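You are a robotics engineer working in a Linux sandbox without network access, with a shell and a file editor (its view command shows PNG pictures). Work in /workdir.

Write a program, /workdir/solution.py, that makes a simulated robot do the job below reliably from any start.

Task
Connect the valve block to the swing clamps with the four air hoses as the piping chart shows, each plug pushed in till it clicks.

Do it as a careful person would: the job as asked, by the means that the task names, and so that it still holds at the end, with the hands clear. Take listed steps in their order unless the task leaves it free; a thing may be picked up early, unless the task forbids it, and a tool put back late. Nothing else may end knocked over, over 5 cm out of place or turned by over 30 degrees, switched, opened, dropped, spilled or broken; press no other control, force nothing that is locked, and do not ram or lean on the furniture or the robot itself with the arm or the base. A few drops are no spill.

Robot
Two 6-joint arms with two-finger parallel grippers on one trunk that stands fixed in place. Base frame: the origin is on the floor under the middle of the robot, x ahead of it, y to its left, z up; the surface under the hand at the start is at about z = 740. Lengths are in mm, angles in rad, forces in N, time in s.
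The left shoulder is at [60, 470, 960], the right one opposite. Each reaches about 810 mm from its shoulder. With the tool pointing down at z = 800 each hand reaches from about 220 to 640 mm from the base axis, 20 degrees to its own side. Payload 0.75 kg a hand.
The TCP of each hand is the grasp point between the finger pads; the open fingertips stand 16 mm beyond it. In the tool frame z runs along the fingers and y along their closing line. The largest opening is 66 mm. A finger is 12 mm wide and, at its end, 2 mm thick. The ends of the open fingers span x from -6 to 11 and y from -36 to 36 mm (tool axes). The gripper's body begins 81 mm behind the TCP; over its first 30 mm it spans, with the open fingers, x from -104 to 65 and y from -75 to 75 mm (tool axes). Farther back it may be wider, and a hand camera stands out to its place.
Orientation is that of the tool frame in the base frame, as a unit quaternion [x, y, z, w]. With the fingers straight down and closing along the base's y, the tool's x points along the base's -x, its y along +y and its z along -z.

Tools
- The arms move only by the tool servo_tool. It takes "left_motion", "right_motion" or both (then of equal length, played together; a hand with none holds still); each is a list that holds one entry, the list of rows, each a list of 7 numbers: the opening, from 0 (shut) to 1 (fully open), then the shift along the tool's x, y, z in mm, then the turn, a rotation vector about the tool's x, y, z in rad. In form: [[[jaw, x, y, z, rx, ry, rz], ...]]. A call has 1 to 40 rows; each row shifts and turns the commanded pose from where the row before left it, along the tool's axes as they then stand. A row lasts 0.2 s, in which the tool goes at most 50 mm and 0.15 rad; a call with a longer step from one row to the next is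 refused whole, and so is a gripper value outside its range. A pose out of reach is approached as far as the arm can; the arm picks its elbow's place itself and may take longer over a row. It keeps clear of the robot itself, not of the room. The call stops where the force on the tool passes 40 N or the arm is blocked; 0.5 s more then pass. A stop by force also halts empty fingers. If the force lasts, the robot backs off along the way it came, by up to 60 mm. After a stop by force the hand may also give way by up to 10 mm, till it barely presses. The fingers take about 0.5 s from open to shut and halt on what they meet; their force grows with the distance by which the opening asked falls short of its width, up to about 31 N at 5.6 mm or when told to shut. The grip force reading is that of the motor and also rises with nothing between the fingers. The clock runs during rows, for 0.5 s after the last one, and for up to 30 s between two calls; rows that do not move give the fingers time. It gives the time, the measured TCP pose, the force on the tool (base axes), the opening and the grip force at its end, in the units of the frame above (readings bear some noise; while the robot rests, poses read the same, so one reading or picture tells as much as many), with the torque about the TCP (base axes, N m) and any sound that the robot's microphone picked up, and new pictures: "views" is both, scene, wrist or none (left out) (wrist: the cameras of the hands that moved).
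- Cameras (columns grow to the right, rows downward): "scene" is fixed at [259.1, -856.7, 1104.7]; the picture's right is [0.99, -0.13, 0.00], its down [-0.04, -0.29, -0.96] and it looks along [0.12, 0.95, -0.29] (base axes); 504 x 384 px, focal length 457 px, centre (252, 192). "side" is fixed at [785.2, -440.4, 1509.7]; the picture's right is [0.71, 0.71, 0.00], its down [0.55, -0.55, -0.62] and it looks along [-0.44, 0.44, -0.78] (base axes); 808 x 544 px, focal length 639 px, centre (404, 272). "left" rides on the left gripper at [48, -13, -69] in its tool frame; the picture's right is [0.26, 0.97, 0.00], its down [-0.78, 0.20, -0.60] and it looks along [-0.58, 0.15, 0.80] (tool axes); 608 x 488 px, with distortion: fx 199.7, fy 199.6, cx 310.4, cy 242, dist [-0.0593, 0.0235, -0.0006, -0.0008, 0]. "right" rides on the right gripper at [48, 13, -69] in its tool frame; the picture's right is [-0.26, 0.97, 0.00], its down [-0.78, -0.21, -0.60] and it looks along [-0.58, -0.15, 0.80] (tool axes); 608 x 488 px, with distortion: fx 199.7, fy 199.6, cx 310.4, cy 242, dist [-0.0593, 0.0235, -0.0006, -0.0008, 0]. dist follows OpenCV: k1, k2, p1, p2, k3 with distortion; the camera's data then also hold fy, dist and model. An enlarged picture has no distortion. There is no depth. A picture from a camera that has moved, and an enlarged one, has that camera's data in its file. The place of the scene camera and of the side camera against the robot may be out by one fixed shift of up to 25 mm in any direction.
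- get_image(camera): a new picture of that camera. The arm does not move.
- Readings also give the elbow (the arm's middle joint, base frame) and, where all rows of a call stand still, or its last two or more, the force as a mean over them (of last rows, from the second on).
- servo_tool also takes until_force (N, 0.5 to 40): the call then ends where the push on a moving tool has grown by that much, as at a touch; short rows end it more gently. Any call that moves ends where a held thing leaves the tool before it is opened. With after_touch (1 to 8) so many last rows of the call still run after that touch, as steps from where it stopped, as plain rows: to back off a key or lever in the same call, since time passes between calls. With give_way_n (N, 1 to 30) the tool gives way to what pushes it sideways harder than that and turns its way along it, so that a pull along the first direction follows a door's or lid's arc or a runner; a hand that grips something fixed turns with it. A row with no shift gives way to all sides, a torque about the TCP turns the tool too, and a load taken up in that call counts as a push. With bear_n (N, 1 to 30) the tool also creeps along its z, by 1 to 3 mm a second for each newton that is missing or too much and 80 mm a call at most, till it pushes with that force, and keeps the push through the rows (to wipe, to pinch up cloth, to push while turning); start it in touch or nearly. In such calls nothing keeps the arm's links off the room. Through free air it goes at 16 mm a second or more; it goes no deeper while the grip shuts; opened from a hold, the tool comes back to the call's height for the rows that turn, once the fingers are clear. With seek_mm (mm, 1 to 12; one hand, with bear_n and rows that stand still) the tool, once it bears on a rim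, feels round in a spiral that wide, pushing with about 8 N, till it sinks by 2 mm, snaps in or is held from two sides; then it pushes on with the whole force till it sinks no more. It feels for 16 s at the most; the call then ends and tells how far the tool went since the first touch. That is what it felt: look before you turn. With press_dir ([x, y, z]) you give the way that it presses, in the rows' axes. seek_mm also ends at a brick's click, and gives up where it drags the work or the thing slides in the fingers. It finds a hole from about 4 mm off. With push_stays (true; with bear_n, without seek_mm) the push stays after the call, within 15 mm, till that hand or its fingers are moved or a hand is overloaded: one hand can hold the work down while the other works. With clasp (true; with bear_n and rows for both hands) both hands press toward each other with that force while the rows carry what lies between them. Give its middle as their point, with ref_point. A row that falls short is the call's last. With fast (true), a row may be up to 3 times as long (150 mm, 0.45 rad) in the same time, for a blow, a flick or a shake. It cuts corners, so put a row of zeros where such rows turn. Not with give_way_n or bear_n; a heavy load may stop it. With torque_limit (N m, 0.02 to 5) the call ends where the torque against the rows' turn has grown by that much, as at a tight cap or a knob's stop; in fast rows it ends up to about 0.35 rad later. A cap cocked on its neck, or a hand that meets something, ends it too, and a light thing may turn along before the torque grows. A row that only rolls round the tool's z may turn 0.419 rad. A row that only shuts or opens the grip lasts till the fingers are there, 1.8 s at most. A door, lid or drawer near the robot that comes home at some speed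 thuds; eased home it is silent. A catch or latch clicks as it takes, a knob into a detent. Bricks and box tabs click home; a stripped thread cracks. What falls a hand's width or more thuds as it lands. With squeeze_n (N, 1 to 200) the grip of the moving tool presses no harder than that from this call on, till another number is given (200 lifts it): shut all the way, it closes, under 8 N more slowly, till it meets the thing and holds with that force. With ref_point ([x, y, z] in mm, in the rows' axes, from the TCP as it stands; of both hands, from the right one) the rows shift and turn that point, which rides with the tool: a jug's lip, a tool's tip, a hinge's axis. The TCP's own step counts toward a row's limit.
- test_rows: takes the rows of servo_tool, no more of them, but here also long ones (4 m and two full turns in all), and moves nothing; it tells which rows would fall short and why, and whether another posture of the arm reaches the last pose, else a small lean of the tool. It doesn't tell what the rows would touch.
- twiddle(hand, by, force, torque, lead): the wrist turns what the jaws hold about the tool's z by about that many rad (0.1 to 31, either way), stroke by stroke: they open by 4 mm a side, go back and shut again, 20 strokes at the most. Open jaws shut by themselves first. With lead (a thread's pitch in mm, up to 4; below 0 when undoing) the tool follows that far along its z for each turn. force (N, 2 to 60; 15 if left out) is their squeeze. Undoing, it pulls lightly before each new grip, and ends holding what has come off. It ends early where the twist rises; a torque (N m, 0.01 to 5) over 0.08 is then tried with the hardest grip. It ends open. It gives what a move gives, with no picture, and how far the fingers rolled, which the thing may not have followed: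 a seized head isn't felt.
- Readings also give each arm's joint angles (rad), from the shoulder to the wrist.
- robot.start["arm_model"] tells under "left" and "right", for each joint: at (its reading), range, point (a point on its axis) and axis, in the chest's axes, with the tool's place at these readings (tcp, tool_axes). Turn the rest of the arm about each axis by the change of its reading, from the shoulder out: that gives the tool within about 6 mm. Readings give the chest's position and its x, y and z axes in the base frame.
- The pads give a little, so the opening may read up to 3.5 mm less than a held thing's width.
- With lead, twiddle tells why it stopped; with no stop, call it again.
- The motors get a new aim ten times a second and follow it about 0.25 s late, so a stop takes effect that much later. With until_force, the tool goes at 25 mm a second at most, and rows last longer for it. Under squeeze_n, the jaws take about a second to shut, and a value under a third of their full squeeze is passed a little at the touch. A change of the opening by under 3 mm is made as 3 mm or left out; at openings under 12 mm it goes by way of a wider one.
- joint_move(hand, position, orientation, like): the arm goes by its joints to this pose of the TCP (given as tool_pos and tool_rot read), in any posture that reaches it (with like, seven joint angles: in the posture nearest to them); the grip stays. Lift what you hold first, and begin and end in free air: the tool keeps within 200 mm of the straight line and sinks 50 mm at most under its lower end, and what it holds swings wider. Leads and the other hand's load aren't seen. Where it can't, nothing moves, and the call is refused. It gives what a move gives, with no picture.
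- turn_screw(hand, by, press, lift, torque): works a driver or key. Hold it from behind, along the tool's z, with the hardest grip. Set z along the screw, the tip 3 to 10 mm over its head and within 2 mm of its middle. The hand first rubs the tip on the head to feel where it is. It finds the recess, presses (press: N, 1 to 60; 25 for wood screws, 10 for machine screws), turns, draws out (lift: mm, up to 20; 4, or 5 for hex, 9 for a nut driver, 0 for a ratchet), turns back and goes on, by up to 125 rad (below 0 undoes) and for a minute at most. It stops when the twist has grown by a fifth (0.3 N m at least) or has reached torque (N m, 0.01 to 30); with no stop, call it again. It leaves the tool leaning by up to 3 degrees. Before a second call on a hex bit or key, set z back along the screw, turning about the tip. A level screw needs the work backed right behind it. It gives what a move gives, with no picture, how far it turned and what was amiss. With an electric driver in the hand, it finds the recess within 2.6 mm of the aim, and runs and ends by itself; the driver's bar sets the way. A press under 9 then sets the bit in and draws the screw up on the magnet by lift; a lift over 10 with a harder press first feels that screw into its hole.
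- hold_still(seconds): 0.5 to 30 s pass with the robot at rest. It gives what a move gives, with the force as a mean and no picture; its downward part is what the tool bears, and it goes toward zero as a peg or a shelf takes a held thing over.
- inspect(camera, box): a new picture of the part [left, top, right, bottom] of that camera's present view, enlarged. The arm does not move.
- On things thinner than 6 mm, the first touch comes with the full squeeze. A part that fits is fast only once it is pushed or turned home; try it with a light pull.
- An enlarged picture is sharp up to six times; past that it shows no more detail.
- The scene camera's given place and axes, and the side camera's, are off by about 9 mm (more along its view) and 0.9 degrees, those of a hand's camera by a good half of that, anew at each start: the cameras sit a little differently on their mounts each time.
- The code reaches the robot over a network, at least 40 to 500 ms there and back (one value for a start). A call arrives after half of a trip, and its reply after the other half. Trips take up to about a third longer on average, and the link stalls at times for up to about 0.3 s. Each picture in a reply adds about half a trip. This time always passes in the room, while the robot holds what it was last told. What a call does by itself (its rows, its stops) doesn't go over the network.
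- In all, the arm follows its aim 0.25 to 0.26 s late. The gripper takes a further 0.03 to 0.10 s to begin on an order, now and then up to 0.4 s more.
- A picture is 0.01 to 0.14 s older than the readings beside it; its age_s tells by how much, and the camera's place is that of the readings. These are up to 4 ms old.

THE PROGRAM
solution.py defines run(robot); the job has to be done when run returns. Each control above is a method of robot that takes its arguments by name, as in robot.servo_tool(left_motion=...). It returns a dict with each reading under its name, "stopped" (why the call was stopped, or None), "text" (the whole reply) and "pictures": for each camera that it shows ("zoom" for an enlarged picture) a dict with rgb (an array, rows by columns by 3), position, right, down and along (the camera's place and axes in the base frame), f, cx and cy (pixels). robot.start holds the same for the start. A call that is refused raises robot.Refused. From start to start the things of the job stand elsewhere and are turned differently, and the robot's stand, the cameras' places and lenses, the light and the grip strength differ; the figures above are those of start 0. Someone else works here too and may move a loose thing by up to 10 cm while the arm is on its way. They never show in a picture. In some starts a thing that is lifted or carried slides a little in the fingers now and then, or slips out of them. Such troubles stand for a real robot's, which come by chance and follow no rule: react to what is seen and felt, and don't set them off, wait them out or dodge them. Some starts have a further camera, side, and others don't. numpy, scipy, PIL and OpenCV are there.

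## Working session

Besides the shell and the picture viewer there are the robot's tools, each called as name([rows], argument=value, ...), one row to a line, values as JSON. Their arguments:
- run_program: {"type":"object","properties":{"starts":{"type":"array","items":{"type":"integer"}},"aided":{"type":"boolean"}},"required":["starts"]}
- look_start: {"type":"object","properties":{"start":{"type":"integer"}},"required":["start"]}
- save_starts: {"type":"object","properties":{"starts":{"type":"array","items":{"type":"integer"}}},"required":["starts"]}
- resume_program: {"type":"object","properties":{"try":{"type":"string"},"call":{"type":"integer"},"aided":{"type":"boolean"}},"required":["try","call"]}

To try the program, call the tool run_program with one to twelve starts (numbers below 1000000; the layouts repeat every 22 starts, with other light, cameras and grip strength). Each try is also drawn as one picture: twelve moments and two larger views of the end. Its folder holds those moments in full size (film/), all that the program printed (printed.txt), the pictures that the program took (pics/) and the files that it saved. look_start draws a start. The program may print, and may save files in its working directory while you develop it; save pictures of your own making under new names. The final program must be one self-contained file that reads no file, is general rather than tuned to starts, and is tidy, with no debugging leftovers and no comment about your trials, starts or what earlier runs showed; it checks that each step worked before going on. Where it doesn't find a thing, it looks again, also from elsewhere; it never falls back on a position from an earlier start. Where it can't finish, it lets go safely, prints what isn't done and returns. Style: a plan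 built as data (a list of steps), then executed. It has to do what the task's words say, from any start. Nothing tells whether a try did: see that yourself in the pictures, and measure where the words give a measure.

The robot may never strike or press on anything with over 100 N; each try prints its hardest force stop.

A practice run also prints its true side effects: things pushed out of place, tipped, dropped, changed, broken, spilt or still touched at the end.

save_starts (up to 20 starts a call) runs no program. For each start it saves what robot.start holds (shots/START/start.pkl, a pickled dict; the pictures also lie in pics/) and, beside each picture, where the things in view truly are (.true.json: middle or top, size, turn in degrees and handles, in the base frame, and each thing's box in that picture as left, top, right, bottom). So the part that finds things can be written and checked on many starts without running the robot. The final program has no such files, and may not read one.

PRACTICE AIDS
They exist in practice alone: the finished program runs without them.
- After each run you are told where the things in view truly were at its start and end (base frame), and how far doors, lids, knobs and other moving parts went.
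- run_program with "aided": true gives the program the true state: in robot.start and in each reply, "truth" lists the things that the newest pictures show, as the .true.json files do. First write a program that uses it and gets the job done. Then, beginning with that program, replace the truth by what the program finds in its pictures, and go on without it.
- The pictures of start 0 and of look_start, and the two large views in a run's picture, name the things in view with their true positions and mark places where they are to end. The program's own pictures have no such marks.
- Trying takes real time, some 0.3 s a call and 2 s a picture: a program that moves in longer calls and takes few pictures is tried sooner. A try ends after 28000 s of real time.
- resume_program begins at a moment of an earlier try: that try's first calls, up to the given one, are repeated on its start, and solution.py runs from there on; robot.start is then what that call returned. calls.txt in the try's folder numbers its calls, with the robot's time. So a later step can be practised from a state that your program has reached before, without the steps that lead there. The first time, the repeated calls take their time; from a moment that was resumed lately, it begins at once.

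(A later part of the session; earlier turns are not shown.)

```bash
cd /workdir; wc -l dev/src/*.py; cat dev/src/a_head.py dev/src/b_vision.py
```

```text
  120 dev/src/a_head.py
  342 dev/src/b_vision.py
  177 dev/src/c_arm.py
  174 dev/src/d_plan.py
  127 dev/src/e_insert.py
  401 dev/src/f_job.py
 1341 total
"""Connect a valve block to two swing clamps with four air hoses, as the piping chart shows.

Lengths are in mm and forces in N. A stance is a hand pose as [x, y, z, heading, pitch, roll]:
the point between the fingertips, then three angles in degrees. At heading 0 the camera side of
the hand faces ahead, pitch leans the hand back from the vertical, and roll leans it sideways.
"""
import itertools
from collections import namedtuple
from functools import partial

import cv2
import numpy as np
from scipy.optimize import least_squares
from scipy.spatial.transform import Rotation

X, Y, Z = np.eye(3)

# The parts
TABLE = 740.0
PORT_HEIGHT = 45.0
PORTS = dict(zip("1234ABCD", (0.0, -40.0, -80.0, -120.0, -232.0, -272.0, -342.0, -382.0)))
VALVE_PORTS, CLAMP_PORTS = "1234", "ABCD"
BORE_RADIUS, COLLAR_RADIUS = 4.2, 8.5
COLOURS = ("red", "yellow", "green", "blue")
HEX_RADIUS, HEX_LENGTH, NIPPLE_LENGTH = 8.08, 24.0, 15.0
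LYING = TABLE + 7.0
HOSE_SPAN = 400.0  # how far from its port the other end of a hose may be taken
CHART_BAR, CHART_RING = 5.65, 0.44  # length of a coloured bar and radius of a ring, in row spacings
# What stands round the ports, as boxes measured from port 1: plates, bodies, their tops, chart, table
OBSTACLES = np.array([[(10, -432, -60), (150, 50, -33)], [(18, -408, -60), (150, 30, 30)],
                      [(26, -408, -60), (150, 30, 67)], [(95, -560, -60), (400, 180, 230)],
                      [(-900, -900, -200), (900, 900, -56)]])

# The hands
FULL_OPENING = 66.0
FINGERTIP = np.array([2.2, 0.0, 16.0])
JOINT_LOW = np.array([-3.0, -3.0, 0.45, -2.92, 0.2, -2.92])
JOINT_HIGH = np.array([3.0, -0.19, 2.3, 2.92, 2.1, 2.92])
JOINT_STIFFNESS = np.array([70.0, 190.0, 170.0, 80.0, 80.0, 10.0]) * 1000
JOINT_PLAY = np.array([5.5, 11.5, 6.5, 1.5, 1.5, 2.5]) / 1000
SWING_TORQUE = 8200.0  # N mm; a little more and the robot takes the arm to be blocked
STAND = np.array([176.0, np.inf, 852.0])  # the robot's own stand reaches up to this corner
JOINT_DOUBT = np.radians([1.0, 1.0, 1.0, 2.5, 2.0, 2.5])


class Setback(Exception):
    """An action did not work out; the step it belongs to may be tried again."""


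# ---------------------------------------------------------------- geometry

def norm(v):
    return np.linalg.norm(v, axis=-1)


def unit(v):
    return np.asarray(v, float) / norm(v)[..., None]


def ramp(x, zero, one):
    return np.clip((x - zero) / (one - zero), 0, 1)


def lattice(*axes):
    return np.stack(np.meshgrid(*axes, indexing="ij"), -1)


def box_around(centre, half):
    return centre + lattice(*[(-1, 1)] * 3).reshape(-1, 3) * half


def turn(rotvec):
    return Rotation.from_rotvec(rotvec).as_matrix()


def about(axis, angle):
    return turn(np.multiply.outer(angle, axis))


def rotvec_of(rot):
    return Rotation.from_matrix(rot).as_rotvec()


def wrapped(degrees):
    return (degrees + 180) % 360 - 180


def crossing(a, b):
    """The angle between two lines with these headings."""
    return wrapped(2 * (a - b)) / 2


def heading_of(direction):
    return np.degrees(np.arctan2(direction[1], direction[0]))


def attitude(stance):
    """The tool's axes in a stance, or in each of several."""
    angles = np.asarray(stance, float)[..., [3, 5, 4]] * [1, 1, -1]
    return Rotation.from_euler("ZXY", angles, degrees=True).as_matrix() * [1, -1, -1]


def stance_of(pos, rot, near_heading):
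    heading, roll, pitch = Rotation.from_matrix(rot * [1, -1, -1]).as_euler("ZXY", degrees=True)
    return np.r_[pos, near_heading + wrapped(heading - near_heading), -pitch, roll]


def shifted(stance, shift):
    return stance + np.r_[shift, 0, 0, 0]


def trace(stances, step=40.0, swing=7.0):
    """Closely spaced stances along straight lines through the given ones, the first left out."""
    parts = []
    for a, b in zip(stances, stances[1:]):
        count = int(max(norm(b[:3] - a[:3]) / step, norm(b[3:] - a[3:]) / swing)) + 1
        parts.append(np.linspace(a, b, count + 1)[1:])
    return np.vstack(parts)


# ---------------------------------------------------------------- pictures

class View:
    """An enlarged picture with its camera's pose; the bare table has brightness 1 in it."""

    def __init__(self, picture, pos, rot, white):
        self.pos, self.rot, self.focal = pos, rot, picture["f"]
        self.centre = np.array([picture["cx"], picture["cy"]]) - 0.5
        self.image = cv2.GaussianBlur(picture["rgb"].astype(np.float32), (0, 0), 0.8) / np.float32(white)
        self.hidden = np.zeros(self.image.shape[:2], np.uint8)

    def project(self, points):
        local = (points - self.pos) @ self.rot
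        return local[..., :2] / np.maximum(local[..., 2:], 1e-3) * self.focal + self.centre

    def rays(self, pixels):
        flat = (pixels - self.centre) / self.focal
        return unit(np.concatenate([flat, np.ones_like(flat[..., :1])], -1) @ self.rot.T)

    def hide(self, points):
        """Mark what lies behind the convex body with these corners."""
        corners = np.clip(self.project(points), -2e4, 2e4).astype(np.int32)
        cv2.fillConvexPoly(self.hidden, cv2.convexHull(corners), 1)

    def shows(self, pixels):
        return sample(1 - self.hidden, pixels) > 0


def sample(image, pixels):
    """The image's values at an array of pixel positions, zero outside it."""
    maps = np.clip(pixels, -1e4, 1e4).astype(np.float32).reshape(len(pixels), -1, 2)
    values = cv2.remap(image, maps[..., 0], maps[..., 1], cv2.INTER_LINEAR)
    return values.reshape(pixels.shape[:-1] + image.shape[2:])


def paints(image):
    """Soft masks: anything from brass to yellow, then each of COLOURS."""
    hue, saturation, value = cv2.split(cv2.cvtColor(image + np.float32(0.03), cv2.COLOR_RGB2HSV))
    painted = ramp(saturation, 0.25, 0.42) * ramp(value, 0.15, 0.25)

    def band(a, b, c, d):
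        return ramp(hue, a, b) * ramp(hue, d, c)

    masks = [band(18, 26, 62, 72), ramp(np.abs(hue - 180), 158, 166), band(39, 45, 62, 72),
             band(85, 100, 165, 180), band(195, 205, 240, 255)]
    return (np.dstack(masks) * painted[..., None]).astype(np.float32)


# An outline is an array with a row for each sample of an edge: its point, its tangent, the
# outward direction, the change of colour outward (zeros: any change) and a weight.
BRIGHTER, OFF_BRASS, NONE = (3, 3, 3), (-6, -4, 10), (0, 0, 0)


def straight_edge(a, b, count, outward=NONE, change=NONE, weight=1.0):
    points = a + np.outer((np.arange(count) + 0.5) / count, b - a)
    return np.c_[points, np.tile([*unit(b - a), *outward, *change, weight], (count, 1))]


def round_edge(x, radius, change=NONE):
    outward = about(X, np.linspace(0, 2 * np.pi, 60, endpoint=False)) @ Y
    return np.c_[x * X + radius * outward, np.cross(X, outward), outward, np.tile([*change, 1], (60, 1))]


def finger_corners(opening, side, length):
    """The corners of a finger's end and of its section so far behind, from the fingertip point."""
    end = np.array([[5, opening / 2 + 1.3, 0], [5, opening / 2, 0], [-5, opening / 2, 0]])
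    behind = end[[0, 2]] + length * np.array([[0.24, 0.35, -1], [-0.15, 0, -1]])
    return np.vstack([behind[0], end, behind[1]]) * [1, side, 1]


def finger_outline(opening):
    edges = []
    for side in (-1, 1):
        a, b, c, d, e = finger_corners(opening, side, 14)
        edges += [straight_edge(a, b, 16, X, BRIGHTER), straight_edge(b, c, 2, X, BRIGHTER),
                  straight_edge(c, d, 14, -side * Y, BRIGHTER), straight_edge(d, e, 12, -side * Y, BRIGHTER, 0.5)]
    return np.vstack(edges)


def plug_outline(eye):
    """The hexagon's edges that face the eye. The origin is its shoulder; x runs to the nipple."""
    corners = HEX_RADIUS * about(X, np.arange(6) * np.pi / 3) @ Y
    facing = unit(corners + np.roll(corners, -1, 0)) @ eye > 7.0
    back, edges = -HEX_LENGTH * X, []
    for k, (a, b) in enumerate(zip(corners, np.roll(corners, -1, 0))):
        if facing[k] and facing[k - 1]:
            edges.append(straight_edge(a + back, a, 20, weight=0.5))
        elif facing[k] or facing[k - 1]:
            edges.append(straight_edge(a + back, a, 20, a, OFF_BRASS))
        if facing[k]:
            edges += [straight_edge(a, b, 8, X, OFF_BRASS), straight_edge(a + back, b + back, 6, weight=0.7)]
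    return np.vstack(edges)


def port_outline(eye):
    """A port's bore, its face and the bevel behind that. The origin is the mouth; x runs inward."""
    bevel = round_edge(1.2, 9.15)
    return np.vstack([round_edge(-0.2, BORE_RADIUS, BRIGHTER), round_edge(0, COLLAR_RADIUS),
                      bevel[bevel[:, 6:9] @ unit(eye * [0, 1, 1]) > 0.3]])


Fit = namedtuple("Fit", "pos rot support share")


def fit_outline(view, outline, pos, rot, doubt, reaches, start=None):
    """Shift and turn a part until its outline lies on the picture's edges.

    outline(eye) gives the part's edges, pos and rot its expected pose, doubt the spread of that
    pose in the part's own axes, and reaches how many pixels each round searches across an edge.
    """
    doubt, state = np.asarray(doubt, float), np.zeros(6)
    if start is not None:
        state = np.r_[(start[0] - pos) @ rot, rotvec_of(rot.T @ start[1])] / doubt

    def pose(s):
        return pos + rot @ (s * doubt)[:3], rot @ turn((s * doubt)[3:])

    def drawn(points, s):
        origin, axes = pose(s)
        return view.project(points @ axes.T + origin)

    for reach in reaches:
        origin, axes = pose(state)
        edges = outline((view.pos - origin) @ axes)
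        points, change = edges[:, :3], edges[:, 9:12]
        pixels = drawn(points, state)
        along = unit(drawn(points + 0.1 * edges[:, 3:6], state) - pixels)
        across = along[:, ::-1] * [-1, 1]
        across[((drawn(points + 0.1 * edges[:, 6:9], state) - pixels) * across).sum(1) < 0] *= -1
        offsets = np.arange(-reach - 1, reach + 2)
        patch = lattice(np.arange(-reach - 2, reach + 3), np.arange(-2, 3))
        profile = sample(view.image, pixels[:, None, None] + patch[..., :1] * across[:, None, None]
                         + patch[..., 1:] * along[:, None, None]).mean(2)
        slope = profile[:, 2:] - profile[:, :-2]
        slope = np.where(change.any(1)[:, None], np.einsum("ijk,ik->ij", slope, change), 10 * norm(slope))
        peak = 1 + np.argmax((slope * np.exp(-0.35 * (offsets / reach) ** 2))[:, 1:-1], 1)
        before, top, after = (slope[np.arange(len(peak)), peak + k] for k in (-1, 0, 1))
        fine = np.clip(0.5 * (before - after) / np.minimum(before - 2 * top + after, -1e-9), -0.5, 0.5)
        found = pixels + (offsets[peak] + fine)[:, None] * across
        weight = edges[:, 12] * view.shows(pixels)
        trust = weight * np.clip(top, 0, 1) * (top >= np.maximum(before, after))

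        def misses(s):
            return ((drawn(points, s) - found) * across).sum(1)

        for tightening in (2.0, 2.8, 3.6, 4.4):
            miss, scale = misses(state), max(1.0, reach / tightening)
            slopes = np.stack([(misses(state + 0.01 * e) - miss) / 0.01 for e in np.eye(6)], 1)
            weighted = slopes.T * trust / (scale + miss ** 2 / scale) ** 2
            state = state - np.linalg.solve(weighted @ slopes + np.eye(6), weighted @ miss + state)
    support = trust[np.abs(misses(state)) < 1.5].sum()
    return Fit(*pose(state), support, support / max(weight.sum(), 1.0))


def find_fingers(view, opening):
    """Where the open fingers lie in a view that is given in the hand's own axes."""
    edges = finger_outline(opening)
    across = np.arange(-18, 18.1, 1.2)
    shifts = lattice(across, across, np.arange(-24, 24.1, 1.5)).reshape(-1, 3) @ view.rot.T
    points, outward = shifts[:, None] + edges[::3, :3], edges[::3, 6:9]
    light = np.minimum(view.image.mean(2), 0.7)
    contrast = sample(light, view.project(points + outward)) - sample(light, view.project(points - outward))
    return fit_outline(view, lambda eye: edges, np.zeros(3), np.eye(3), [8, 8, 8, 0.01, 0.005, 0.01],
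                       [6, 4, 4, 3], start=(shifts[np.argmax(contrast.mean(1))], np.eye(3)))


def find_bores(view, low, high, height, step=1.0):
    """Dark bores in bright collars that face the robot, as rows of x, y, z and contrast."""
    points = lattice(np.arange(low[0], high[0], step), np.arange(low[1], high[1], step), [height])[:, :, 0]
    light = np.log(view.image.mean(2) + 0.05)
    pixels = view.project(points)
    sideways, upward = view.project(points + Y) - pixels, view.project(points + Z) - pixels

    def ring(radius, count):
        return np.array([sample(light, pixels + radius * (np.cos(a) * sideways + np.sin(a) * upward))
                         for a in np.arange(count) * 2 * np.pi / count])

    bore, collar = ring(2.2, 6), ring(6.6, 10)
    contrast = (collar.min(0) - bore.max(0)) * view.shows(pixels)
    centring = ((collar.mean(0) - ring(3.2, 8).mean(0)) * (contrast > 0.25)).astype(np.float32)
    peaks = (centring > 0) & (centring == cv2.dilate(centring, np.ones((int(25 / step) | 1,) * 2)))
    return np.c_[points[peaks], contrast[peaks]]


def find_plug(view, pos, rot):
    """The pose of a held plug that is expected about here; it may have rolled or slid."""
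    fits = []
    for slid in (0, -6, 6):
        for roll, widest in ((0, 3), (0, 0), (20, 0), (40, 0)):
            fits.append(fit_outline(view, plug_outline, pos + slid * rot[:, 0], rot @ about(X, np.radians(roll)),
                                    [5, 3, 3, 0.3, 0.15, 0.1], [30, 20, 12, 8, 6, 4, 3, 3][widest:]))
        best = max(fits, key=lambda fit: fit.support)
        if best.share > 0.75:
            break
    drawn(view, plug_outline, best) #DBG
    return best


def find_port(view, expected, axes):
    """The mouth of the port that is expected about here; None if it isn't seen."""
    bores = find_bores(view, expected[:2] - 17, expected[:2] + 17, expected[2], 0.5)
    bore, spread = bores[bores[:, 3].argmax(), :3] if len(bores) else expected, [4, 4, 0.1, 1e-4, 0.03, 0.03]
    bore = fit_outline(view, lambda eye: round_edge(0, 4.5, BRIGHTER), bore, axes, spread, [12, 8, 5, 3]).pos
    fits = [fit_outline(view, port_outline, bore + depth * unit(view.pos - bore), axes, [3, 3, 3, *spread[3:]], [5, 4, 3, 3])
            for depth in (-6, -3, 0, 3, 6)]
    best = max(fits, key=lambda fit: fit.support)
    drawn(view, port_outline, best) #DBG
    return best if best.support > 35 and best.share > 0.5 else None


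def name_bores(bores):
    """Tell by their spacing which of the bores is which port."""
    offsets, best, named = np.array(list(PORTS.values())), 0.0, {}
    bores = bores[np.argsort(-bores[:, 1])]
    for a, b in itertools.combinations(bores[:, :2], 2):
        for i, j in itertools.combinations(offsets, 2):
            along = (b - a) / (j - i)
            if 0.8 < along[1] < 1.25 and abs(along[0]) < 0.45:
                gaps = norm((a + np.outer(offsets - i, along))[:, None] - bores[:, :2])
                score = ramp(gaps.min(1), 12, 2).sum() - abs(along[1] - 1)
                if score > best:
                    best = score
                    named = {name: bores[gap.argmin(), :3] for name, gap in zip(PORTS, gaps) if gap.min() < 10}
    return named if len(named) >= 4 else {}


Find = namedtuple("Find", "pos heading colour score")  # of a plug, pos is its hexagon's middle


class TopView:
    """The paints of a view, laid out on a level plane at a pixel to the mm."""

    def __init__(self, view, middle, half):
        self.points = middle + lattice(np.arange(-half[0], half[0]), np.arange(-half[1], half[1]), [0])[:, :, 0]
        pixels = view.project(self.points)
        masks = paints(sample(view.image, pixels))
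        self.masks = cv2.blur(np.dstack([masks, masks.max(2)]), (2, 2), anchor=(0, 0))
        self.shown = view.shows(pixels)

    def scan(self, seeds, parts, rate, headings, least, apart):
        """Lay a pattern of parts on each seed at each heading and keep the finds that rate best.

        rate takes each part's mean masks and gives a score for each of COLOURS.
        """
        seeds = np.argwhere(seeds & self.shown)
        if not len(seeds):
            return []
        scores = []
        for axes in about(Z, np.radians(headings))[:, :2, :2]:
            places = (seeds[:, None] - 0.5 + part.reshape(-1, 2) @ axes.T for part in parts)
            scores.append(rate(*(sample(self.masks, place[..., ::-1]).mean(1) for place in places)))
        scores, finds = np.stack(scores, 1), []
        for i in np.argsort(-scores.max((1, 2))):
            pos, (heading, colour) = self.points[tuple(seeds[i])], divmod(scores[i].argmax(), len(COLOURS))
            if scores[i].max() > least and all(norm(pos - find.pos) > apart for find in finds):
                finds.append(Find(pos, wrapped(headings[heading]), COLOURS[colour], scores[i].max()))
        return finds

    def plugs(self, step=2):
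        """Brass bodies with a bare nipple ahead and a coloured boot behind, the clearest first."""
        def rate(body, flanks, nipple, boot):
            shape = body[:, 0] ** 2 * (1 - 0.8 * flanks[:, 0]) * (1 - nipple[:, 0]) * (1 - 0.6 * nipple[:, 5])
            return shape[:, None] * boot[:, 1:5]

        seeds = np.zeros_like(self.shown)
        seeds[::step, ::step] = cv2.blur(self.masks[..., 0], (11, 11))[::step, ::step] > 0.55
        parts = [lattice([-10, -6, -2, 2, 6, 10], [-5.5, -2, 2, 5.5]), lattice([-8, -4, 0, 4, 8], [-10.5, 10.5]),
                 lattice([14.5, 17, 20, 23, 26], [-5, -2, 2, 5]), lattice([-14.5, -17, -19.5], [-2.5, 0, 2.5])]
        return self.scan(seeds, parts, rate, np.arange(0, 360, 4), 0.25, 15)

    def hose(self, colour):
        """Places where a hose runs straight with room for a finger on each side, the freest first."""
        def rate(core, flanks, zone):
            free = ramp(flanks[:, 5:], 0.35, 0) * ramp(zone[:, 5:] - zone[:, 1:5], 0.15, 0.03)
            return core[:, 1:5] * free * [colour == other for other in COLOURS]

        parts = [lattice(np.arange(-9, 10, 3), across) for across in ([-1.5, 1.5], [-12, -9, -6, 6, 9, 12], np.arange(-12, 13, 3))]
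        return self.scan(self.masks[..., 1 + COLOURS.index(colour)] > 0.8, parts, rate, np.arange(0, 180, 6), 0.4, 8)

    def clutter(self, pos):
        """The share of the table round a point that hoses and plugs cover."""
        near = (norm(self.points[..., :2] - pos[:2]) < 32) & self.shown
        return (self.masks[near, 5].sum() + 20) / (near.sum() + 200)


def glyph(ink):
    """A character's ink, cut to its box, scaled to a square and made ready for comparing."""
    x, y, width, height = cv2.boundingRect(ink)
    square = cv2.resize(ink[y:y + height, x:x + width].astype(np.float32), (24, 24), interpolation=cv2.INTER_AREA)
    square = cv2.GaussianBlur(square, (0, 0), 1.5).ravel()
    return unit(square - square.mean() + 1e-6)


def read_labels(crops, names):
    """Share the names out among pictures of ringed characters; None unless the reading is clear."""
    samples = []
    for crop in crops:
        dark = crop < (np.percentile(crop, 3) + np.percentile(crop, 80)) / 2
        dark &= norm(lattice(*[np.linspace(-1, 1, len(crop))] * 2)) < 0.66
        count, labels, stats, _ = cv2.connectedComponentsWithStats(dark.astype(np.uint8))
        if count < 2:
            return None
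        samples.append(glyph((labels == 1 + stats[1:, cv2.CC_STAT_AREA].argmax()).astype(np.uint8)))
    printed = [[glyph(cv2.putText(np.zeros((120, 120), np.uint8), name, (15, 100), font, 3, 1, 10)) for name in names]
               for font in (cv2.FONT_HERSHEY_SIMPLEX, cv2.FONT_HERSHEY_COMPLEX)]
    likeness = np.einsum("ik,fjk->fij", samples, printed).max(0)
    ranked = sorted(itertools.permutations(range(4)), key=lambda order: -likeness[range(4), order].sum())
    best, second = (likeness[range(4), order] for order in ranked[:2])
    return [names[i] for i in ranked[0]] if best.min() > 0.4 and best.sum() - second.sum() > 0.2 else None


def read_chart(view, beyond):
    """The chart's rows as (valve port, colour, clamp port), or None. It stands past x = beyond."""
    rays = view.rays(lattice(*map(np.arange, view.hidden.shape))[..., ::-1])
    behind = view.pos[2] + rays[..., 2] / np.maximum(rays[..., 0], 1e-6) * (beyond - view.pos[0]) > TABLE
    bars = []
    for colour, mask in zip(COLOURS, np.moveaxis(paints(view.image)[..., 1:], -1, 0)):
        count, labels, stats, _ = cv2.connectedComponentsWithStats(((mask > 0.5) & behind).astype(np.uint8))
        lines = []
        for label in 1 + np.flatnonzero(stats[1:, cv2.CC_STAT_AREA] > 150):
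            pixels = np.argwhere(labels == label)[:, ::-1]
            _, spread, (along, _) = np.linalg.svd(pixels - pixels.mean(0), full_matrices=False)
            if spread[0] > 8 * spread[1] and abs(along[0]) > 0.7:
                run = (pixels - pixels.mean(0)) @ along * np.sign(along[0])
                lines.append((spread[0], pixels[run < run.min() + 3].mean(0), pixels[run > run.max() - 3].mean(0)))
        if not lines:
            return None
        bars.append((colour, *max(lines, key=lambda line: line[0])[1:]))
    bars.sort(key=lambda bar: bar[1][1] + bar[2][1])
    ends = lattice(np.arange(4.0), [0, CHART_BAR])[..., ::-1]
    warp, _ = cv2.findHomography(ends.reshape(-1, 2), np.array([bar[1:] for bar in bars]).reshape(-1, 2))
    if warp is None:
        return None
    patch = lattice(*[np.linspace(-0.5, 0.5, 80)] * 2)[..., ::-1]
    sides = []
    for side, names in enumerate((VALVE_PORTS, CLAMP_PORTS)):
        centres = ends[:, side] + [CHART_RING * (2 * side - 1), 0]
        sides.append(read_labels([sample(view.image, cv2.perspectiveTransform(patch + centre, warp)).mean(2)
                                  for centre in centres], names))
    return list(zip(sides[0], [bar[0] for bar in bars], sides[1])) if all(sides) else None
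```

```bash
cd /workdir; cat dev/src/c_arm.py dev/src/d_plan.py
```

```text
# ---------------------------------------------------------------- the arms

class Arm:
    """One arm with its hand and camera. Its poses are corrected for the joints' zero errors."""

    def __init__(self, robot, side):
        self.robot, self.side, self.sign = robot, side, 1 if side == "left" else -1
        model = robot.start["arm_model"][side]
        shoulder, elbow, wrist = np.array(model["point"])[[1, 3, 5]]
        self.shoulder = shoulder + robot.start["chest position"]
        self.upper, self.fore = norm(elbow - shoulder), norm(wrist - elbow)
        self.hand = norm(model["tcp"] - wrist) * Z + FINGERTIP
        self.zero_error, self.lead, self.load = np.zeros(6), np.zeros(6), np.zeros(6)
        self.heading, self.jaw, self.heard = 180.0 * self.sign, FULL_OPENING, ""
        self.take(robot.start)
        self.command = self.read_pose
        self.lens = robot.start["pictures"][side]
        pos, rot = self.read_pose
        self.mount = ((self.lens["position"] - pos) @ rot,
                      turn(rotvec_of(rot.T @ np.c_[self.lens["right"], self.lens["down"], self.lens["along"]])))
        self.white = np.ones(3)

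    def joints(self, pos, rot):
        """Swing, dip, elbow bend and the three wrist angles that give a fingertip pose."""
        reach = pos - rot @ self.hand - self.shoulder
        span, swing = norm(reach), np.arctan2(reach[..., 1], reach[..., 0])
        bend = np.arccos(np.clip((span ** 2 - self.upper ** 2 - self.fore ** 2) / (2 * self.upper * self.fore), -1, 1))
        dip = -np.arcsin(reach[..., 2] / span) - np.arctan2(np.sin(bend), self.upper / self.fore + np.cos(bend))
        wrist = np.swapaxes(about(Z, swing) @ about(Y, dip + bend + np.pi / 2), -1, -2) @ rot
        return np.stack([swing, dip, bend, np.arctan2(wrist[..., 1, 2], wrist[..., 0, 2]),
                         np.arccos(np.clip(wrist[..., 2, 2], -1, 1)), np.arctan2(wrist[..., 2, 1], -wrist[..., 2, 0])], -1)

    def pose(self, joints):
        swing, dip, bend, twist, tilt, spin = np.moveaxis(joints, -1, 0)
        upper = about(Z, swing) @ about(Y, dip + np.pi / 2)
        fore = upper @ about(Y, bend)
        rot = fore @ about(Z, twist) @ about(Y, tilt) @ about(Z, spin)
        return self.shoulder + self.upper * upper[..., 2] + self.fore * fore[..., 2] + rot @ self.hand, rot

    def readings_for(self, path):
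        return self.joints(path[:, :3], attitude(path)) - self.zero_error

    def joint_room(self, path):
        """How far, in rad, the joints stay from their limits along a path; below 0 it can't be done."""
        joints = self.readings_for(path)
        if np.abs(np.diff(joints, axis=0)).max(initial=0) > 0.9:
            return -1.0
        return np.minimum(joints - JOINT_LOW, JOINT_HIGH - joints).min()

    def take(self, reply):
        rot = Rotation.from_quat(reply[self.side + "_tool_rot"]).as_matrix()
        self.read_pose = (reply[self.side + "_tool_pos"] + rot @ FINGERTIP, rot)
        self.reading = self.joints(*self.read_pose)
        self.opening, self.force = reply[self.side + "_grip_width"], np.array(reply[self.side + "_ft_force"])
        self.locate()

    def locate(self):
        self.pos, self.rot = self.pose(self.reading + self.zero_error)
        self.stance = stance_of(self.pos, self.rot, self.heading)

    def rows_through(self, poses, step, swing=0.145):
        """servo_tool rows that take the commanded pose through these fingertip poses."""
        rows, (pos, rot) = [], self.command
        tcp = pos - rot @ FINGERTIP
        for pos, goal in poses:
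            shift, rotation = pos - goal @ FINGERTIP - tcp, rotvec_of(rot.T @ goal)
            count = int(max(norm(shift) / step, norm(rotation) / swing)) + 1
            for _ in range(count):
                rows.append([self.jaw / FULL_OPENING, *(shift @ rot / count).tolist(), *(rotation / count).tolist()])
                rot = rot @ turn(rotation / count)
            tcp = tcp + shift
        return rows

    def can_follow(self, stances):
        """Whether the arm can go through these stances, by its joints and by the robot's own test."""
        stances = [self.stance, *stances]
        if self.joint_room(trace(stances)) < min(0.0, self.joint_room(self.stance[None])) - 0.03:
            return False
        path = trace(stances, 150.0, 20.0)[:40]
        rows = self.rows_through(map(self.pose, self.readings_for(path)), 1000.0, 3.0)
        try:
            return "every row is in reach" in self.robot.test_rows(**{self.side + "_motion": [rows]})
        except self.robot.Refused:
            return False

    def start_afresh(self):
        """Take it that the robot now holds the pose that the hand has got to."""
        self.command, self.lead, self.load = self.read_pose, np.zeros(6), np.zeros(6)

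    def play(self, rows):
        """Run the rows and rest for a moment. Tells whether they ran to their end."""
        rows, self.heard = rows + [[self.jaw / FULL_OPENING] + [0.0] * 6], ""
        for first in range(0, len(rows), 40):
            try:
                reply = self.robot.servo_tool(**{self.side + "_motion": [rows[first:first + 40]]})
            except self.robot.Refused:
                reply = None
            else:
                self.take(reply)
                self.heard += str(reply.get("heard") or "")
            if reply is None or reply["stopped"]:
                self.start_afresh()
                return False
        return True

    def move(self, *stances, step=40.0, force=NONE, learn=1.0):
        """Go through the stances, allowing for the joints' sag and play, and end pushing with force.

        learn is the share of the remaining error that is put down to sag; 0 where the hand touches.
        """
        path = trace([self.stance, *stances], max(step, 10.0))
        goals = self.readings_for(path)
        slack = np.clip((self.joints(*self.command) - self.reading - self.lead - self.load) / JOINT_PLAY, -1, 1)
        pos, _ = self.pose(goals[-1] + np.vstack([np.zeros(6), 1e-4 * np.eye(6)]))
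        self.load = (pos[1:] - pos[0]) / 1e-4 @ np.asarray(force) / JOINT_STIFFNESS
        commands, moved = [], np.zeros(6)
        for goal, travel in zip(goals, np.diff(goals, axis=0, prepend=[self.reading])):
            share = ramp(np.abs(travel), 0, 1e-3)
            slack, moved = slack + share * (np.sign(travel) - slack), np.maximum(moved, share)
            commands.append(self.pose(goal + self.lead + self.load + slack * JOINT_PLAY))
        rows = self.rows_through(commands, step + 9 * (step > 9))
        self.command, self.heading = commands[-1], path[-1, 3]
        if not self.play(rows):
            return False
        gave_up = norm(force) > 12 and -self.force @ unit(force) < 0.4 * norm(force)
        if gave_up or norm(self.pos - path[-1, :3]) > 25:
            note('   !! afresh', gave_up, self.stance - path[-1]) #DBG
            self.start_afresh()
            return False
        self.lead += learn * moved * np.clip(goals[-1] - self.reading, -0.03, 0.03)
        return True

    def bearable(self, force):
        """This force, turned along the arm as far as needed to spare the weak swing joint; its x stays."""
        lever = self.pos - self.shoulder
        torque = np.cross(lever, force)[2]
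        return force - (torque - np.clip(torque, -SWING_TORQUE, SWING_TORQUE)) / lever[0] * Y

    def go(self, *stances, **options):
        if not self.move(*stances, **options):
            raise Setback(f"the {self.side} arm was stopped on its way")

    def grip(self, opening):
        self.jaw = opening
        self.play([[opening / FULL_OPENING] + [0.0] * 6] * 2)

    def look(self, points):
        """An enlarged picture of the part of the hand camera's view in which these points lie."""
        pos, rot = self.pos + self.rot @ self.mount[0], self.rot @ self.mount[1]
        local = (np.reshape(points, (-1, 3)) - pos) @ rot
        flat = local[:, :2] / np.maximum(local[:, 2:], 0.4 * norm(local)[:, None])
        radius = norm(flat)[:, None] ** 2
        flat = flat * (1 + radius * np.polyval(self.lens["dist"][1::-1], np.minimum(radius, 2.5)))
        size = np.array(self.lens["rgb"].shape[1::-1])
        pixels = np.clip(flat * self.lens["f"] + [self.lens["cx"], self.lens["cy"]], 0, size)
        half = size / 2 * max(1 / 6, *np.ptp(pixels, axis=0) / size)
        middle = np.clip((pixels.min(0) + pixels.max(0)) / 2, half, size - half)
        reply = self.robot.inspect(camera=self.side, box=np.r_[middle - half, middle + half].round().astype(int).tolist())
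        view = View(reply["pictures"]["zoom"], pos, rot, self.white)
        for side in (-1, 1):
            corners = finger_corners(self.opening - 0.6, side, 40) + 0.3 * unit([1, 0, 1])
            view.hide(np.vstack([corners, corners[0] - 20 * X]) @ self.rot.T + self.pos)
        return view

    def calibrate_camera(self):
        """Measure the table's colour and the camera's place from a picture of the open fingers."""
        self.white = np.ones(3)
        view = self.look(self.pos + lattice([-25, 50], [-55, 55], [0]).reshape(-1, 3) @ self.rot.T)
        lit = view.image.reshape(-1, 3)
        self.white = np.median(lit[lit.mean(1) > 0.6 * np.percentile(lit.mean(1), 85)], 0)
        view.image /= np.float32(self.white)
        view.hidden[:] = 0
        view.pos, view.rot = self.mount
        fit = find_fingers(view, self.opening)
        if fit.share > 0.7:
            self.mount = ((view.pos - fit.pos) @ fit.rot, fit.rot.T @ view.rot)
        return fit.share
# ---------------------------------------------------------------- where the hands can go

HAND_POINTS = np.vstack([lattice(*spans).reshape(-1, 3) for spans in (
    ((-5, 5), (-13, 13), (0,)), ((-7, 8), (-18, 18), (-12, -24)), ((-10, 13), (-25, 25), (-40, -60, -80)),
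    ((-24, 23), (-77, -40, 40, 77), (-97, -151)), ((25, 50, 75), (-36, 0, 36), (-78, -120)),
    ((-106, -60), (-27, 27), (-124, -147, -170)), ((-45, 45), (-45, 45), (-240,)))])
HOLD = np.array([-3.0, 0.0, -4.5])  # the fingertip point, from the middle of a held plug's hexagon
HOVERS, STAND_OFFS = (70.0, 28.0, 10.0), (45.0, 22.0, 8.0)
HALF_IN = 9.5  # how deep a nipple goes before the latch resists
BOOT = 15.0  # how far behind the usual hold the fingers close on the hose's boot
HOSE_CURVE = np.array([(-20, 0), (-45, 0), (-70, 0), (-100, 10), (-130, 40), (-150, 85), (-155, 140)])  # from a port, y inward

Grasp = namedtuple("Grasp", "heading pitch roll")
Transfer = namedtuple("Transfer", "cost arm hold grasp route")


def holding(pos, grasp, above=0.0):
    """The stance that holds the plug or hose at this point, or hovers above it."""
    axes = about(Z, np.radians(grasp.heading)) @ about(X, np.radians(grasp.roll))
    return np.r_[pos + axes @ (HOLD + above * Z), grasp]


def side_of(port):
    """1 for the valve block's ports on the left, -1 for the clamps' on the right."""
    return 1 if port in VALVE_PORTS else -1


def cheapest(options):
    """Of tuples that begin with a cost, the possible ones in order."""
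    return sorted((option for option in options if option[0] < np.inf), key=lambda option: option[0])


class PortRow:
    """The row of ports and what stands round it."""

    def __init__(self, origin, yaw=0.0):
        self.origin, self.heading, self.axes = origin, np.degrees(yaw), about(Z, yaw)
        self.plugged = set()

    def point(self, offset):
        return self.origin + np.asarray(offset, float) @ self.axes.T

    def offset(self, points):
        return (points - self.origin) @ self.axes

    def port(self, name, gap=0.0):
        return self.point([-gap, PORTS[name], 0])

    def clearance(self, path):
        """The least room between the hand and the fixed things along a path."""
        points = path[:, None, :3] + np.einsum("nij,kj->nki", attitude(path), HAND_POINTS)
        sleeves = [[(-40 * (name in self.plugged), y - 9, -9), (22, y + 9, 9)] for name, y in PORTS.items()]
        low, high = np.moveaxis(np.vstack([OBSTACLES, sleeves])[:, :, None, None], 1, 0)
        offsets = self.offset(points)
        return min(np.maximum(low - offsets, offsets - high).max(-1).min(), (points - STAND).max(-1).min())

    def cover(self, port, pos):
        """How likely a hose in this port is to lie over a point."""
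        curve = HOSE_CURVE * [1, -side_of(port)] + [0, PORTS[port]]
        return ramp(norm(curve - self.offset(pos)[:2]).min(), 55, 28)

    def strain(self, arm, stances):
        """A cost for how near a path comes to the joints' limits and to things; inf if it can't be done."""
        path = np.vstack([stances[0], trace(stances, 25.0)])
        room = arm.joint_room(path)
        clearance = self.clearance(path) if room > 0 else 0.0
        return np.inf if clearance <= 2 else 8 * ramp(room, 0.25, 0) ** 2 + 3 * ramp(clearance, 8, 2)

    def lifted(self, stance):
        """How a hand takes a plug off the table: a little up, out from under the ports, and then higher."""
        depth = self.offset(stance[:3])[0]
        return [shifted(stance, self.axes @ [min(0.0, limit - depth), 0, rise])
                for limit, rise in ((np.inf, 12), (-60, 25), (-100, 75))]

    def grasps(self, arm, find, pitch, rolls=(0, 10, -10, 20, -20)):
        """The ways in which an arm can take something off the table at this pitch, the best first."""
        options = []
        for roll in rolls:
            grasp = Grasp(wrapped(find.heading - 130 * arm.sign) + 130 * arm.sign, pitch, roll)
            stance = holding(find.pos, grasp)
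            cost = self.strain(arm, [holding(find.pos, grasp, HOVERS[0]), stance, *self.lifted(stance)])
            options.append((cost + 1.5 * (roll / 10) ** 2, grasp))
        return cheapest(options)

    def approaches(self, arm, port, pitch):
        """The ways in which an arm can push a plug into a port at this pitch, the best first."""
        options, lever = [], abs(self.port(port)[1] - arm.shoulder[1])
        for roll in range(-40, 41, 10):
            before, home = (holding(self.port(port, gap + HEX_LENGTH / 2), Grasp(self.heading, pitch, roll))
                            for gap in (STAND_OFFS[0] + NIPPLE_LENGTH, -2))
            cost = self.strain(arm, [before, home]) + (roll / 25) ** 2 + 4 * ramp(lever, 420, 620)
            options.append((cost, [shifted(before, 30 * Z - 20 * X), before, home]))
        return cheapest(options)

    def transfers(self, arms, plug, port):
        """The ways in which one arm can take a plug from the table to a port, the best first."""
        options = []
        for arm, pitch in itertools.product(arms, (20, 25, 30, 35, 40)):
            for (pick_cost, grasp), (push_cost, approach) in itertools.product(
                    self.grasps(arm, plug, pitch)[:2], self.approaches(arm, port, pitch)[:2]):
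                route = [*self.lifted(holding(plug.pos, grasp)), *approach]
                cost = pick_cost + push_cost + ((pitch - 31) / 7) ** 2 + self.strain(arm, route[2:4]) / 4
                if abs(grasp.heading - self.heading) < 200:
                    options.append(Transfer(cost, arm, plug, grasp, route))
        return cheapest(options)

    def places(self, arms, plug, port, top, anchor):
        """Better places for a plug to lie, as (cost, shift, turn). anchor is its hose's other port, if plugged."""
        pushes = [(arm, options[0][0]) for arm in arms if (options := self.approaches(arm, port, 30))]
        ideal = self.point([-130, 100 if port in VALVE_PORTS else -440, 0])
        options = []
        for x, y in itertools.product((-190, -150, -110, -70), self.offset(plug.pos)[1] + np.arange(-160, 161, 40)):
            shift = (self.point([x, y, 0]) - plug.pos) * [1, 1, 0]
            if norm(shift) < 35 or not -580 < y < 200 or anchor and norm(plug.pos + shift - self.port(anchor)) > HOSE_SPAN:
                continue
            effort = (norm(shift) / 70 + 25 * top.clutter(plug.pos + shift)
                      + 6 * max(self.cover(name, plug.pos + shift) for name in PORTS if name != port))
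            for swing in (0, -35, 35, -70, 70):
                moved = plug._replace(pos=plug.pos + 0.85 * shift, heading=plug.heading + 0.75 * swing)
                costs = [push + cost for arm, push in pushes for cost, grasp in self.grasps(arm, moved, 30, [0])
                         if abs(grasp.heading - self.heading) < 200]
                options.append((min([*costs, 20 + norm(moved.pos - ideal) / 15]) + effort + (swing / 50) ** 2, shift, swing))
        return cheapest(options)

    def drags(self, arms, holds, plug, places):
        """The ways in which one arm can bring a plug to one of the places, held itself or by its hose."""
        options = []
        for arm in arms:
            starts = []
            for hold, flip, pitch in itertools.product(holds, (0, 180), (0, 20, 40)):
                for slant in (0,) if hold is plug else (0, -35, 35):
                    turned = hold._replace(heading=hold.heading + flip + slant)
                    effort = norm(hold.pos - plug.pos) / 12 + 8 * (1 - hold.score) + abs(pitch - 15) / 20 + abs(slant) / 15
                    starts += [(cost + effort, hold, grasp) for cost, grasp in self.grasps(arm, turned, pitch, (0, 14, -14))]
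            for cost, hold, grasp in cheapest(starts)[:8]:
                for place_cost, shift, swing in places:
                    end = holding(plug.pos + shift + about(Z, np.radians(swing)) @ (hold.pos - plug.pos),
                                  grasp._replace(heading=grasp.heading + swing), 3)
                    route = [*self.lifted(holding(hold.pos, grasp))[:2], shifted(end, 20 * Z), end]
                    strain = self.strain(arm, [*route, shifted(end, 60 * Z)])
                    if strain < np.inf:
                        options.append(Transfer(cost + place_cost + strain / 2, arm, hold, grasp, route))
                        break
        return cheapest(options)

    def pressings(self, arms, port):
        """The ways in which an arm can get behind a plug that sits in a port, the best first."""
        boot = Find(self.port(port, NIPPLE_LENGTH - HALF_IN + HEX_LENGTH / 2 + BOOT), self.heading, None, 1.0)
        return cheapest(Transfer(cost, arm, boot, Grasp(*approach[-1][3:]), approach[-1:])
                        for arm, pitch in itertools.product(arms, (30, 25))
                        for cost, approach in self.approaches(arm, port, pitch)[:2])

    def hindrance(self, port, plugs):
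        """How much a hose in this port would be in the way of the loose plugs that are still to come."""
        covered = sum(self.cover(port, plug.pos) for name, plug in plugs.items() if name != port)
        return covered - 0.3 * ramp(self.offset(plugs[port].pos)[0], -70, -10)


def adjust(arms, sightings, origin):
    """Find the joints' zero errors and the port row that best explain where the bores were seen."""
    def misses(state):
        errors, axis = dict(zip(arms, state[:12].reshape(2, 6))), about(Z, state[15]) @ Y
        parts = [state[:12] / np.tile(JOINT_DOUBT, 2), [state[14] - TABLE - PORT_HEIGHT, state[15] / 0.005]]
        for arm, reading, names, rays in sightings:
            pos, rot = arm.pose(reading + errors[arm])
            ports = state[12:15] + np.outer([PORTS[name] for name in names], axis)
            parts += [np.cross((ports - pos) @ rot - arm.mount[0], rays).ravel() / 0.7, (pos - arm.pose(reading)[0]) / 12]
        return np.concatenate(parts)

    state = least_squares(misses, np.r_[np.zeros(12), origin, 0], loss="soft_l1", x_scale=[0.01] * 12 + [1, 1, 1, 0.01]).x
    for arm, error in zip(arms, state[:12].reshape(2, 6)):
        arm.zero_error = error
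        arm.locate()
    return PortRow(state[12:15], state[15])
```

```bash
cd /workdir; cat dev/src/e_insert.py
```

```text
# ---------------------------------------------------------------- plugging in

PLUG_WIDTHS, BOOT_WIDTHS, HOSE_WIDTHS = (11.0, 15.8), (7.5, 11.0), (1.5, 7.5)
AIM_OFFSET = 1.0 * Z
SEARCH_PATTERN = [(0, 0), (0, 0), (0, 1.8), (0, -1.8), (1.8, 0), (-1.8, 0), (0, 3.2), (0, -3.2)]
FIRM_PUSHES = [(13, 0, -1), (18, 0, -2), (20, 0, -2), (21, 0, -2), (22, 0, -3), (22, 0, -1)]
HARD_PUSHES = [(10, 0, 0), (18, 0, -2), (22, 0, -2), (25, 0, -2), (27, -3, -2), (27, 3, -2), (28, 0, 1), (29, 0, -5),
               (31, 0, -2), (33, 0, -2)]


class Insertion:
    """Steers a plug into a port by the hand's camera, and pushes it home."""

    def __init__(self, arm, row, port, nominal, behind=0.0):
        self.arm, self.port, self.nominal = arm, port, nominal
        self.bore, self.axes = row.port(port), row.axes
        rot = attitude(np.r_[0, 0, 0, 0, nominal[4], 0]).T
        self.held = Fit(rot @ ((HEX_LENGTH / 2 + behind) * X - HOLD), rot, 0, 0)

    def nipple(self):
        """The nipple's tip in the hand's axes."""
        return self.held.pos + NIPPLE_LENGTH * self.held.rot[:, 0]

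    def tip(self):
        """The nipple's tip from the port's mouth; x is its depth."""
        return (self.arm.pos + self.arm.rot @ self.nipple() - self.bore) @ self.axes

    def steer(self, tip, force=NONE, **options):
        """Bring the tip to this place, with the plug in line with the port. Tells whether the arm ran freely."""
        rot = attitude(self.nominal)
        rot = turn(np.cross(rot @ self.held.rot[:, 0], self.axes[:, 0])) @ rot
        stance = stance_of(self.bore + self.axes @ tip - rot @ self.nipple(), rot, self.nominal[3])
        free = self.arm.move(stance, force=self.arm.bearable(self.axes @ force), **options)
        note(' steer', np.array(tip), force, self.tip(), self.arm.heard, free, self.arm.force) #DBG
        if self.arm.opening < BOOT_WIDTHS[0]:
            raise Setback("the plug has slipped out of the fingers")
        return free

    def see_plug(self):
        """Find the plug in the fingers. Gives the picture, which shows the port too."""
        arm = self.arm
        pos, rot = arm.pos + arm.rot @ self.held.pos, arm.rot @ self.held.rot
        tag('insert') #DBG
        view = arm.look(np.vstack([box_around(pos - 10 * rot[:, 0], 17), box_around(self.bore, 14)]))
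        plug = find_plug(view, pos, rot)
        if plug.share < 0.4:
            raise Setback("the plug sits askew in the fingers")
        self.held = plug._replace(pos=(plug.pos - arm.pos) @ arm.rot, rot=arm.rot.T @ plug.rot)
        held = self.held; note('held', held.pos, 'pitch %.1f yaw %.1f' % (np.degrees(np.arctan2(held.rot[2, 0], held.rot[0, 0])), np.degrees(held.rot[1, 0])), 'share %.2f' % held.share, 'w', arm.opening, self.tip()) #DBG
        return view

    def measure(self):
        port = find_port(self.see_plug(), self.bore - AIM_OFFSET, self.axes)
        note('bore', port and port.pos, port and port.pos + AIM_OFFSET - self.bore, port and 'share %.2f' % port.share) #DBG
        if port:
            self.bore = port.pos + AIM_OFFSET

    def enter(self):
        """Home in on the bore and feel the nipple into it."""
        self.measure()
        for gap in STAND_OFFS[1:]:
            self.steer(-gap * X, step=gap / 2)
            self.measure()
        for miss in SEARCH_PATTERN:
            self.steer(-6 * X, step=3, learn=0.5)
            self.measure()
            for depth in (-3.5, -1):
                self.steer([depth, *miss], step=2, learn=0.3)
            for depth, force in ((2.5, 3), (5, 7)):
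                self.steer([depth, *miss], force * X, step=2, learn=0)
            note('in 5', self.tip()) #DBG
            if self.tip()[0] > 3:
                return
            self.steer([-4, *self.tip()[1:]], step=4, learn=0)
        self.give_up(f"the plug does not find its way into port {self.port}")

    def give_up(self, why):
        self.steer([-5, *self.tip()[1:]], step=4, learn=0)
        self.steer(-20 * X, step=6, learn=0)
        raise Setback(why)

    def push(self, forces, slipping=np.inf):
        """Push ever harder, and tell whether the plug clicked. Past the depth given the fingers are slipping."""
        for force in forces:
            free = self.steer(self.tip() + X, force, step=8, learn=0)
            note('push', force) #DBG
            clicked = "snap" in self.arm.heard or "click" in self.arm.heard
            if clicked or not free or self.tip()[0] > slipping:
                break
        self.steer(self.tip(), 2 * X, step=8, learn=0)
        return clicked

    def try_with_pull(self):
        depth = self.tip()[0]
        self.steer(self.tip() - 2 * X, -6 * X, step=5, learn=0)
        fast = depth > HALF_IN and depth - self.tip()[0] < 3
        self.steer(self.tip(), step=5, learn=0)
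        tag('seated'); self.arm.look(box_around(self.bore - 10 * X, 20)) #DBG
        if not fast:
            self.give_up(f"the plug does not click home in port {self.port}")

    def push_by_hexagon(self):
        """Tells whether the plug is home; else it sits half in the port and takes more force than the grip gives."""
        if self.push(FIRM_PUSHES, HALF_IN + 3.5):
            self.try_with_pull()
            return True
        self.see_plug()
        if self.tip()[0] < HALF_IN - 3.5:
            self.give_up(f"the plug is stuck at the mouth of port {self.port}")
        return False

    def push_from_behind(self):
        """Close the fingers behind the hexagon of a plug that sits in the port, where they can't slip, and push."""
        shoulder = self.axes[:, 0] * (HALF_IN - NIPPLE_LENGTH) - AIM_OFFSET
        for above in (28, 12, 0):
            self.steer((HALF_IN - 2) * X + above * about(X, np.radians(self.nominal[5])) @ Z, step=8, learn=0.7)
            tag('behind') #DBG
            plug = find_plug(self.arm.look(box_around(self.bore - 18 * X, 26)), self.bore + shoulder, self.axes)
            note('behind', plug.pos - shoulder - self.bore, 'share %.2f' % plug.share) #DBG
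            if plug.share < 0.5:
                raise Setback(f"no plug sits in port {self.port}")
            self.bore = plug.pos - shoulder
        self.steer((HALF_IN - 2) * X, step=3, learn=0.5)
        self.arm.grip(0.0)
        note('width', self.arm.opening) #DBG
        self.push(HARD_PUSHES)
        self.try_with_pull()
```

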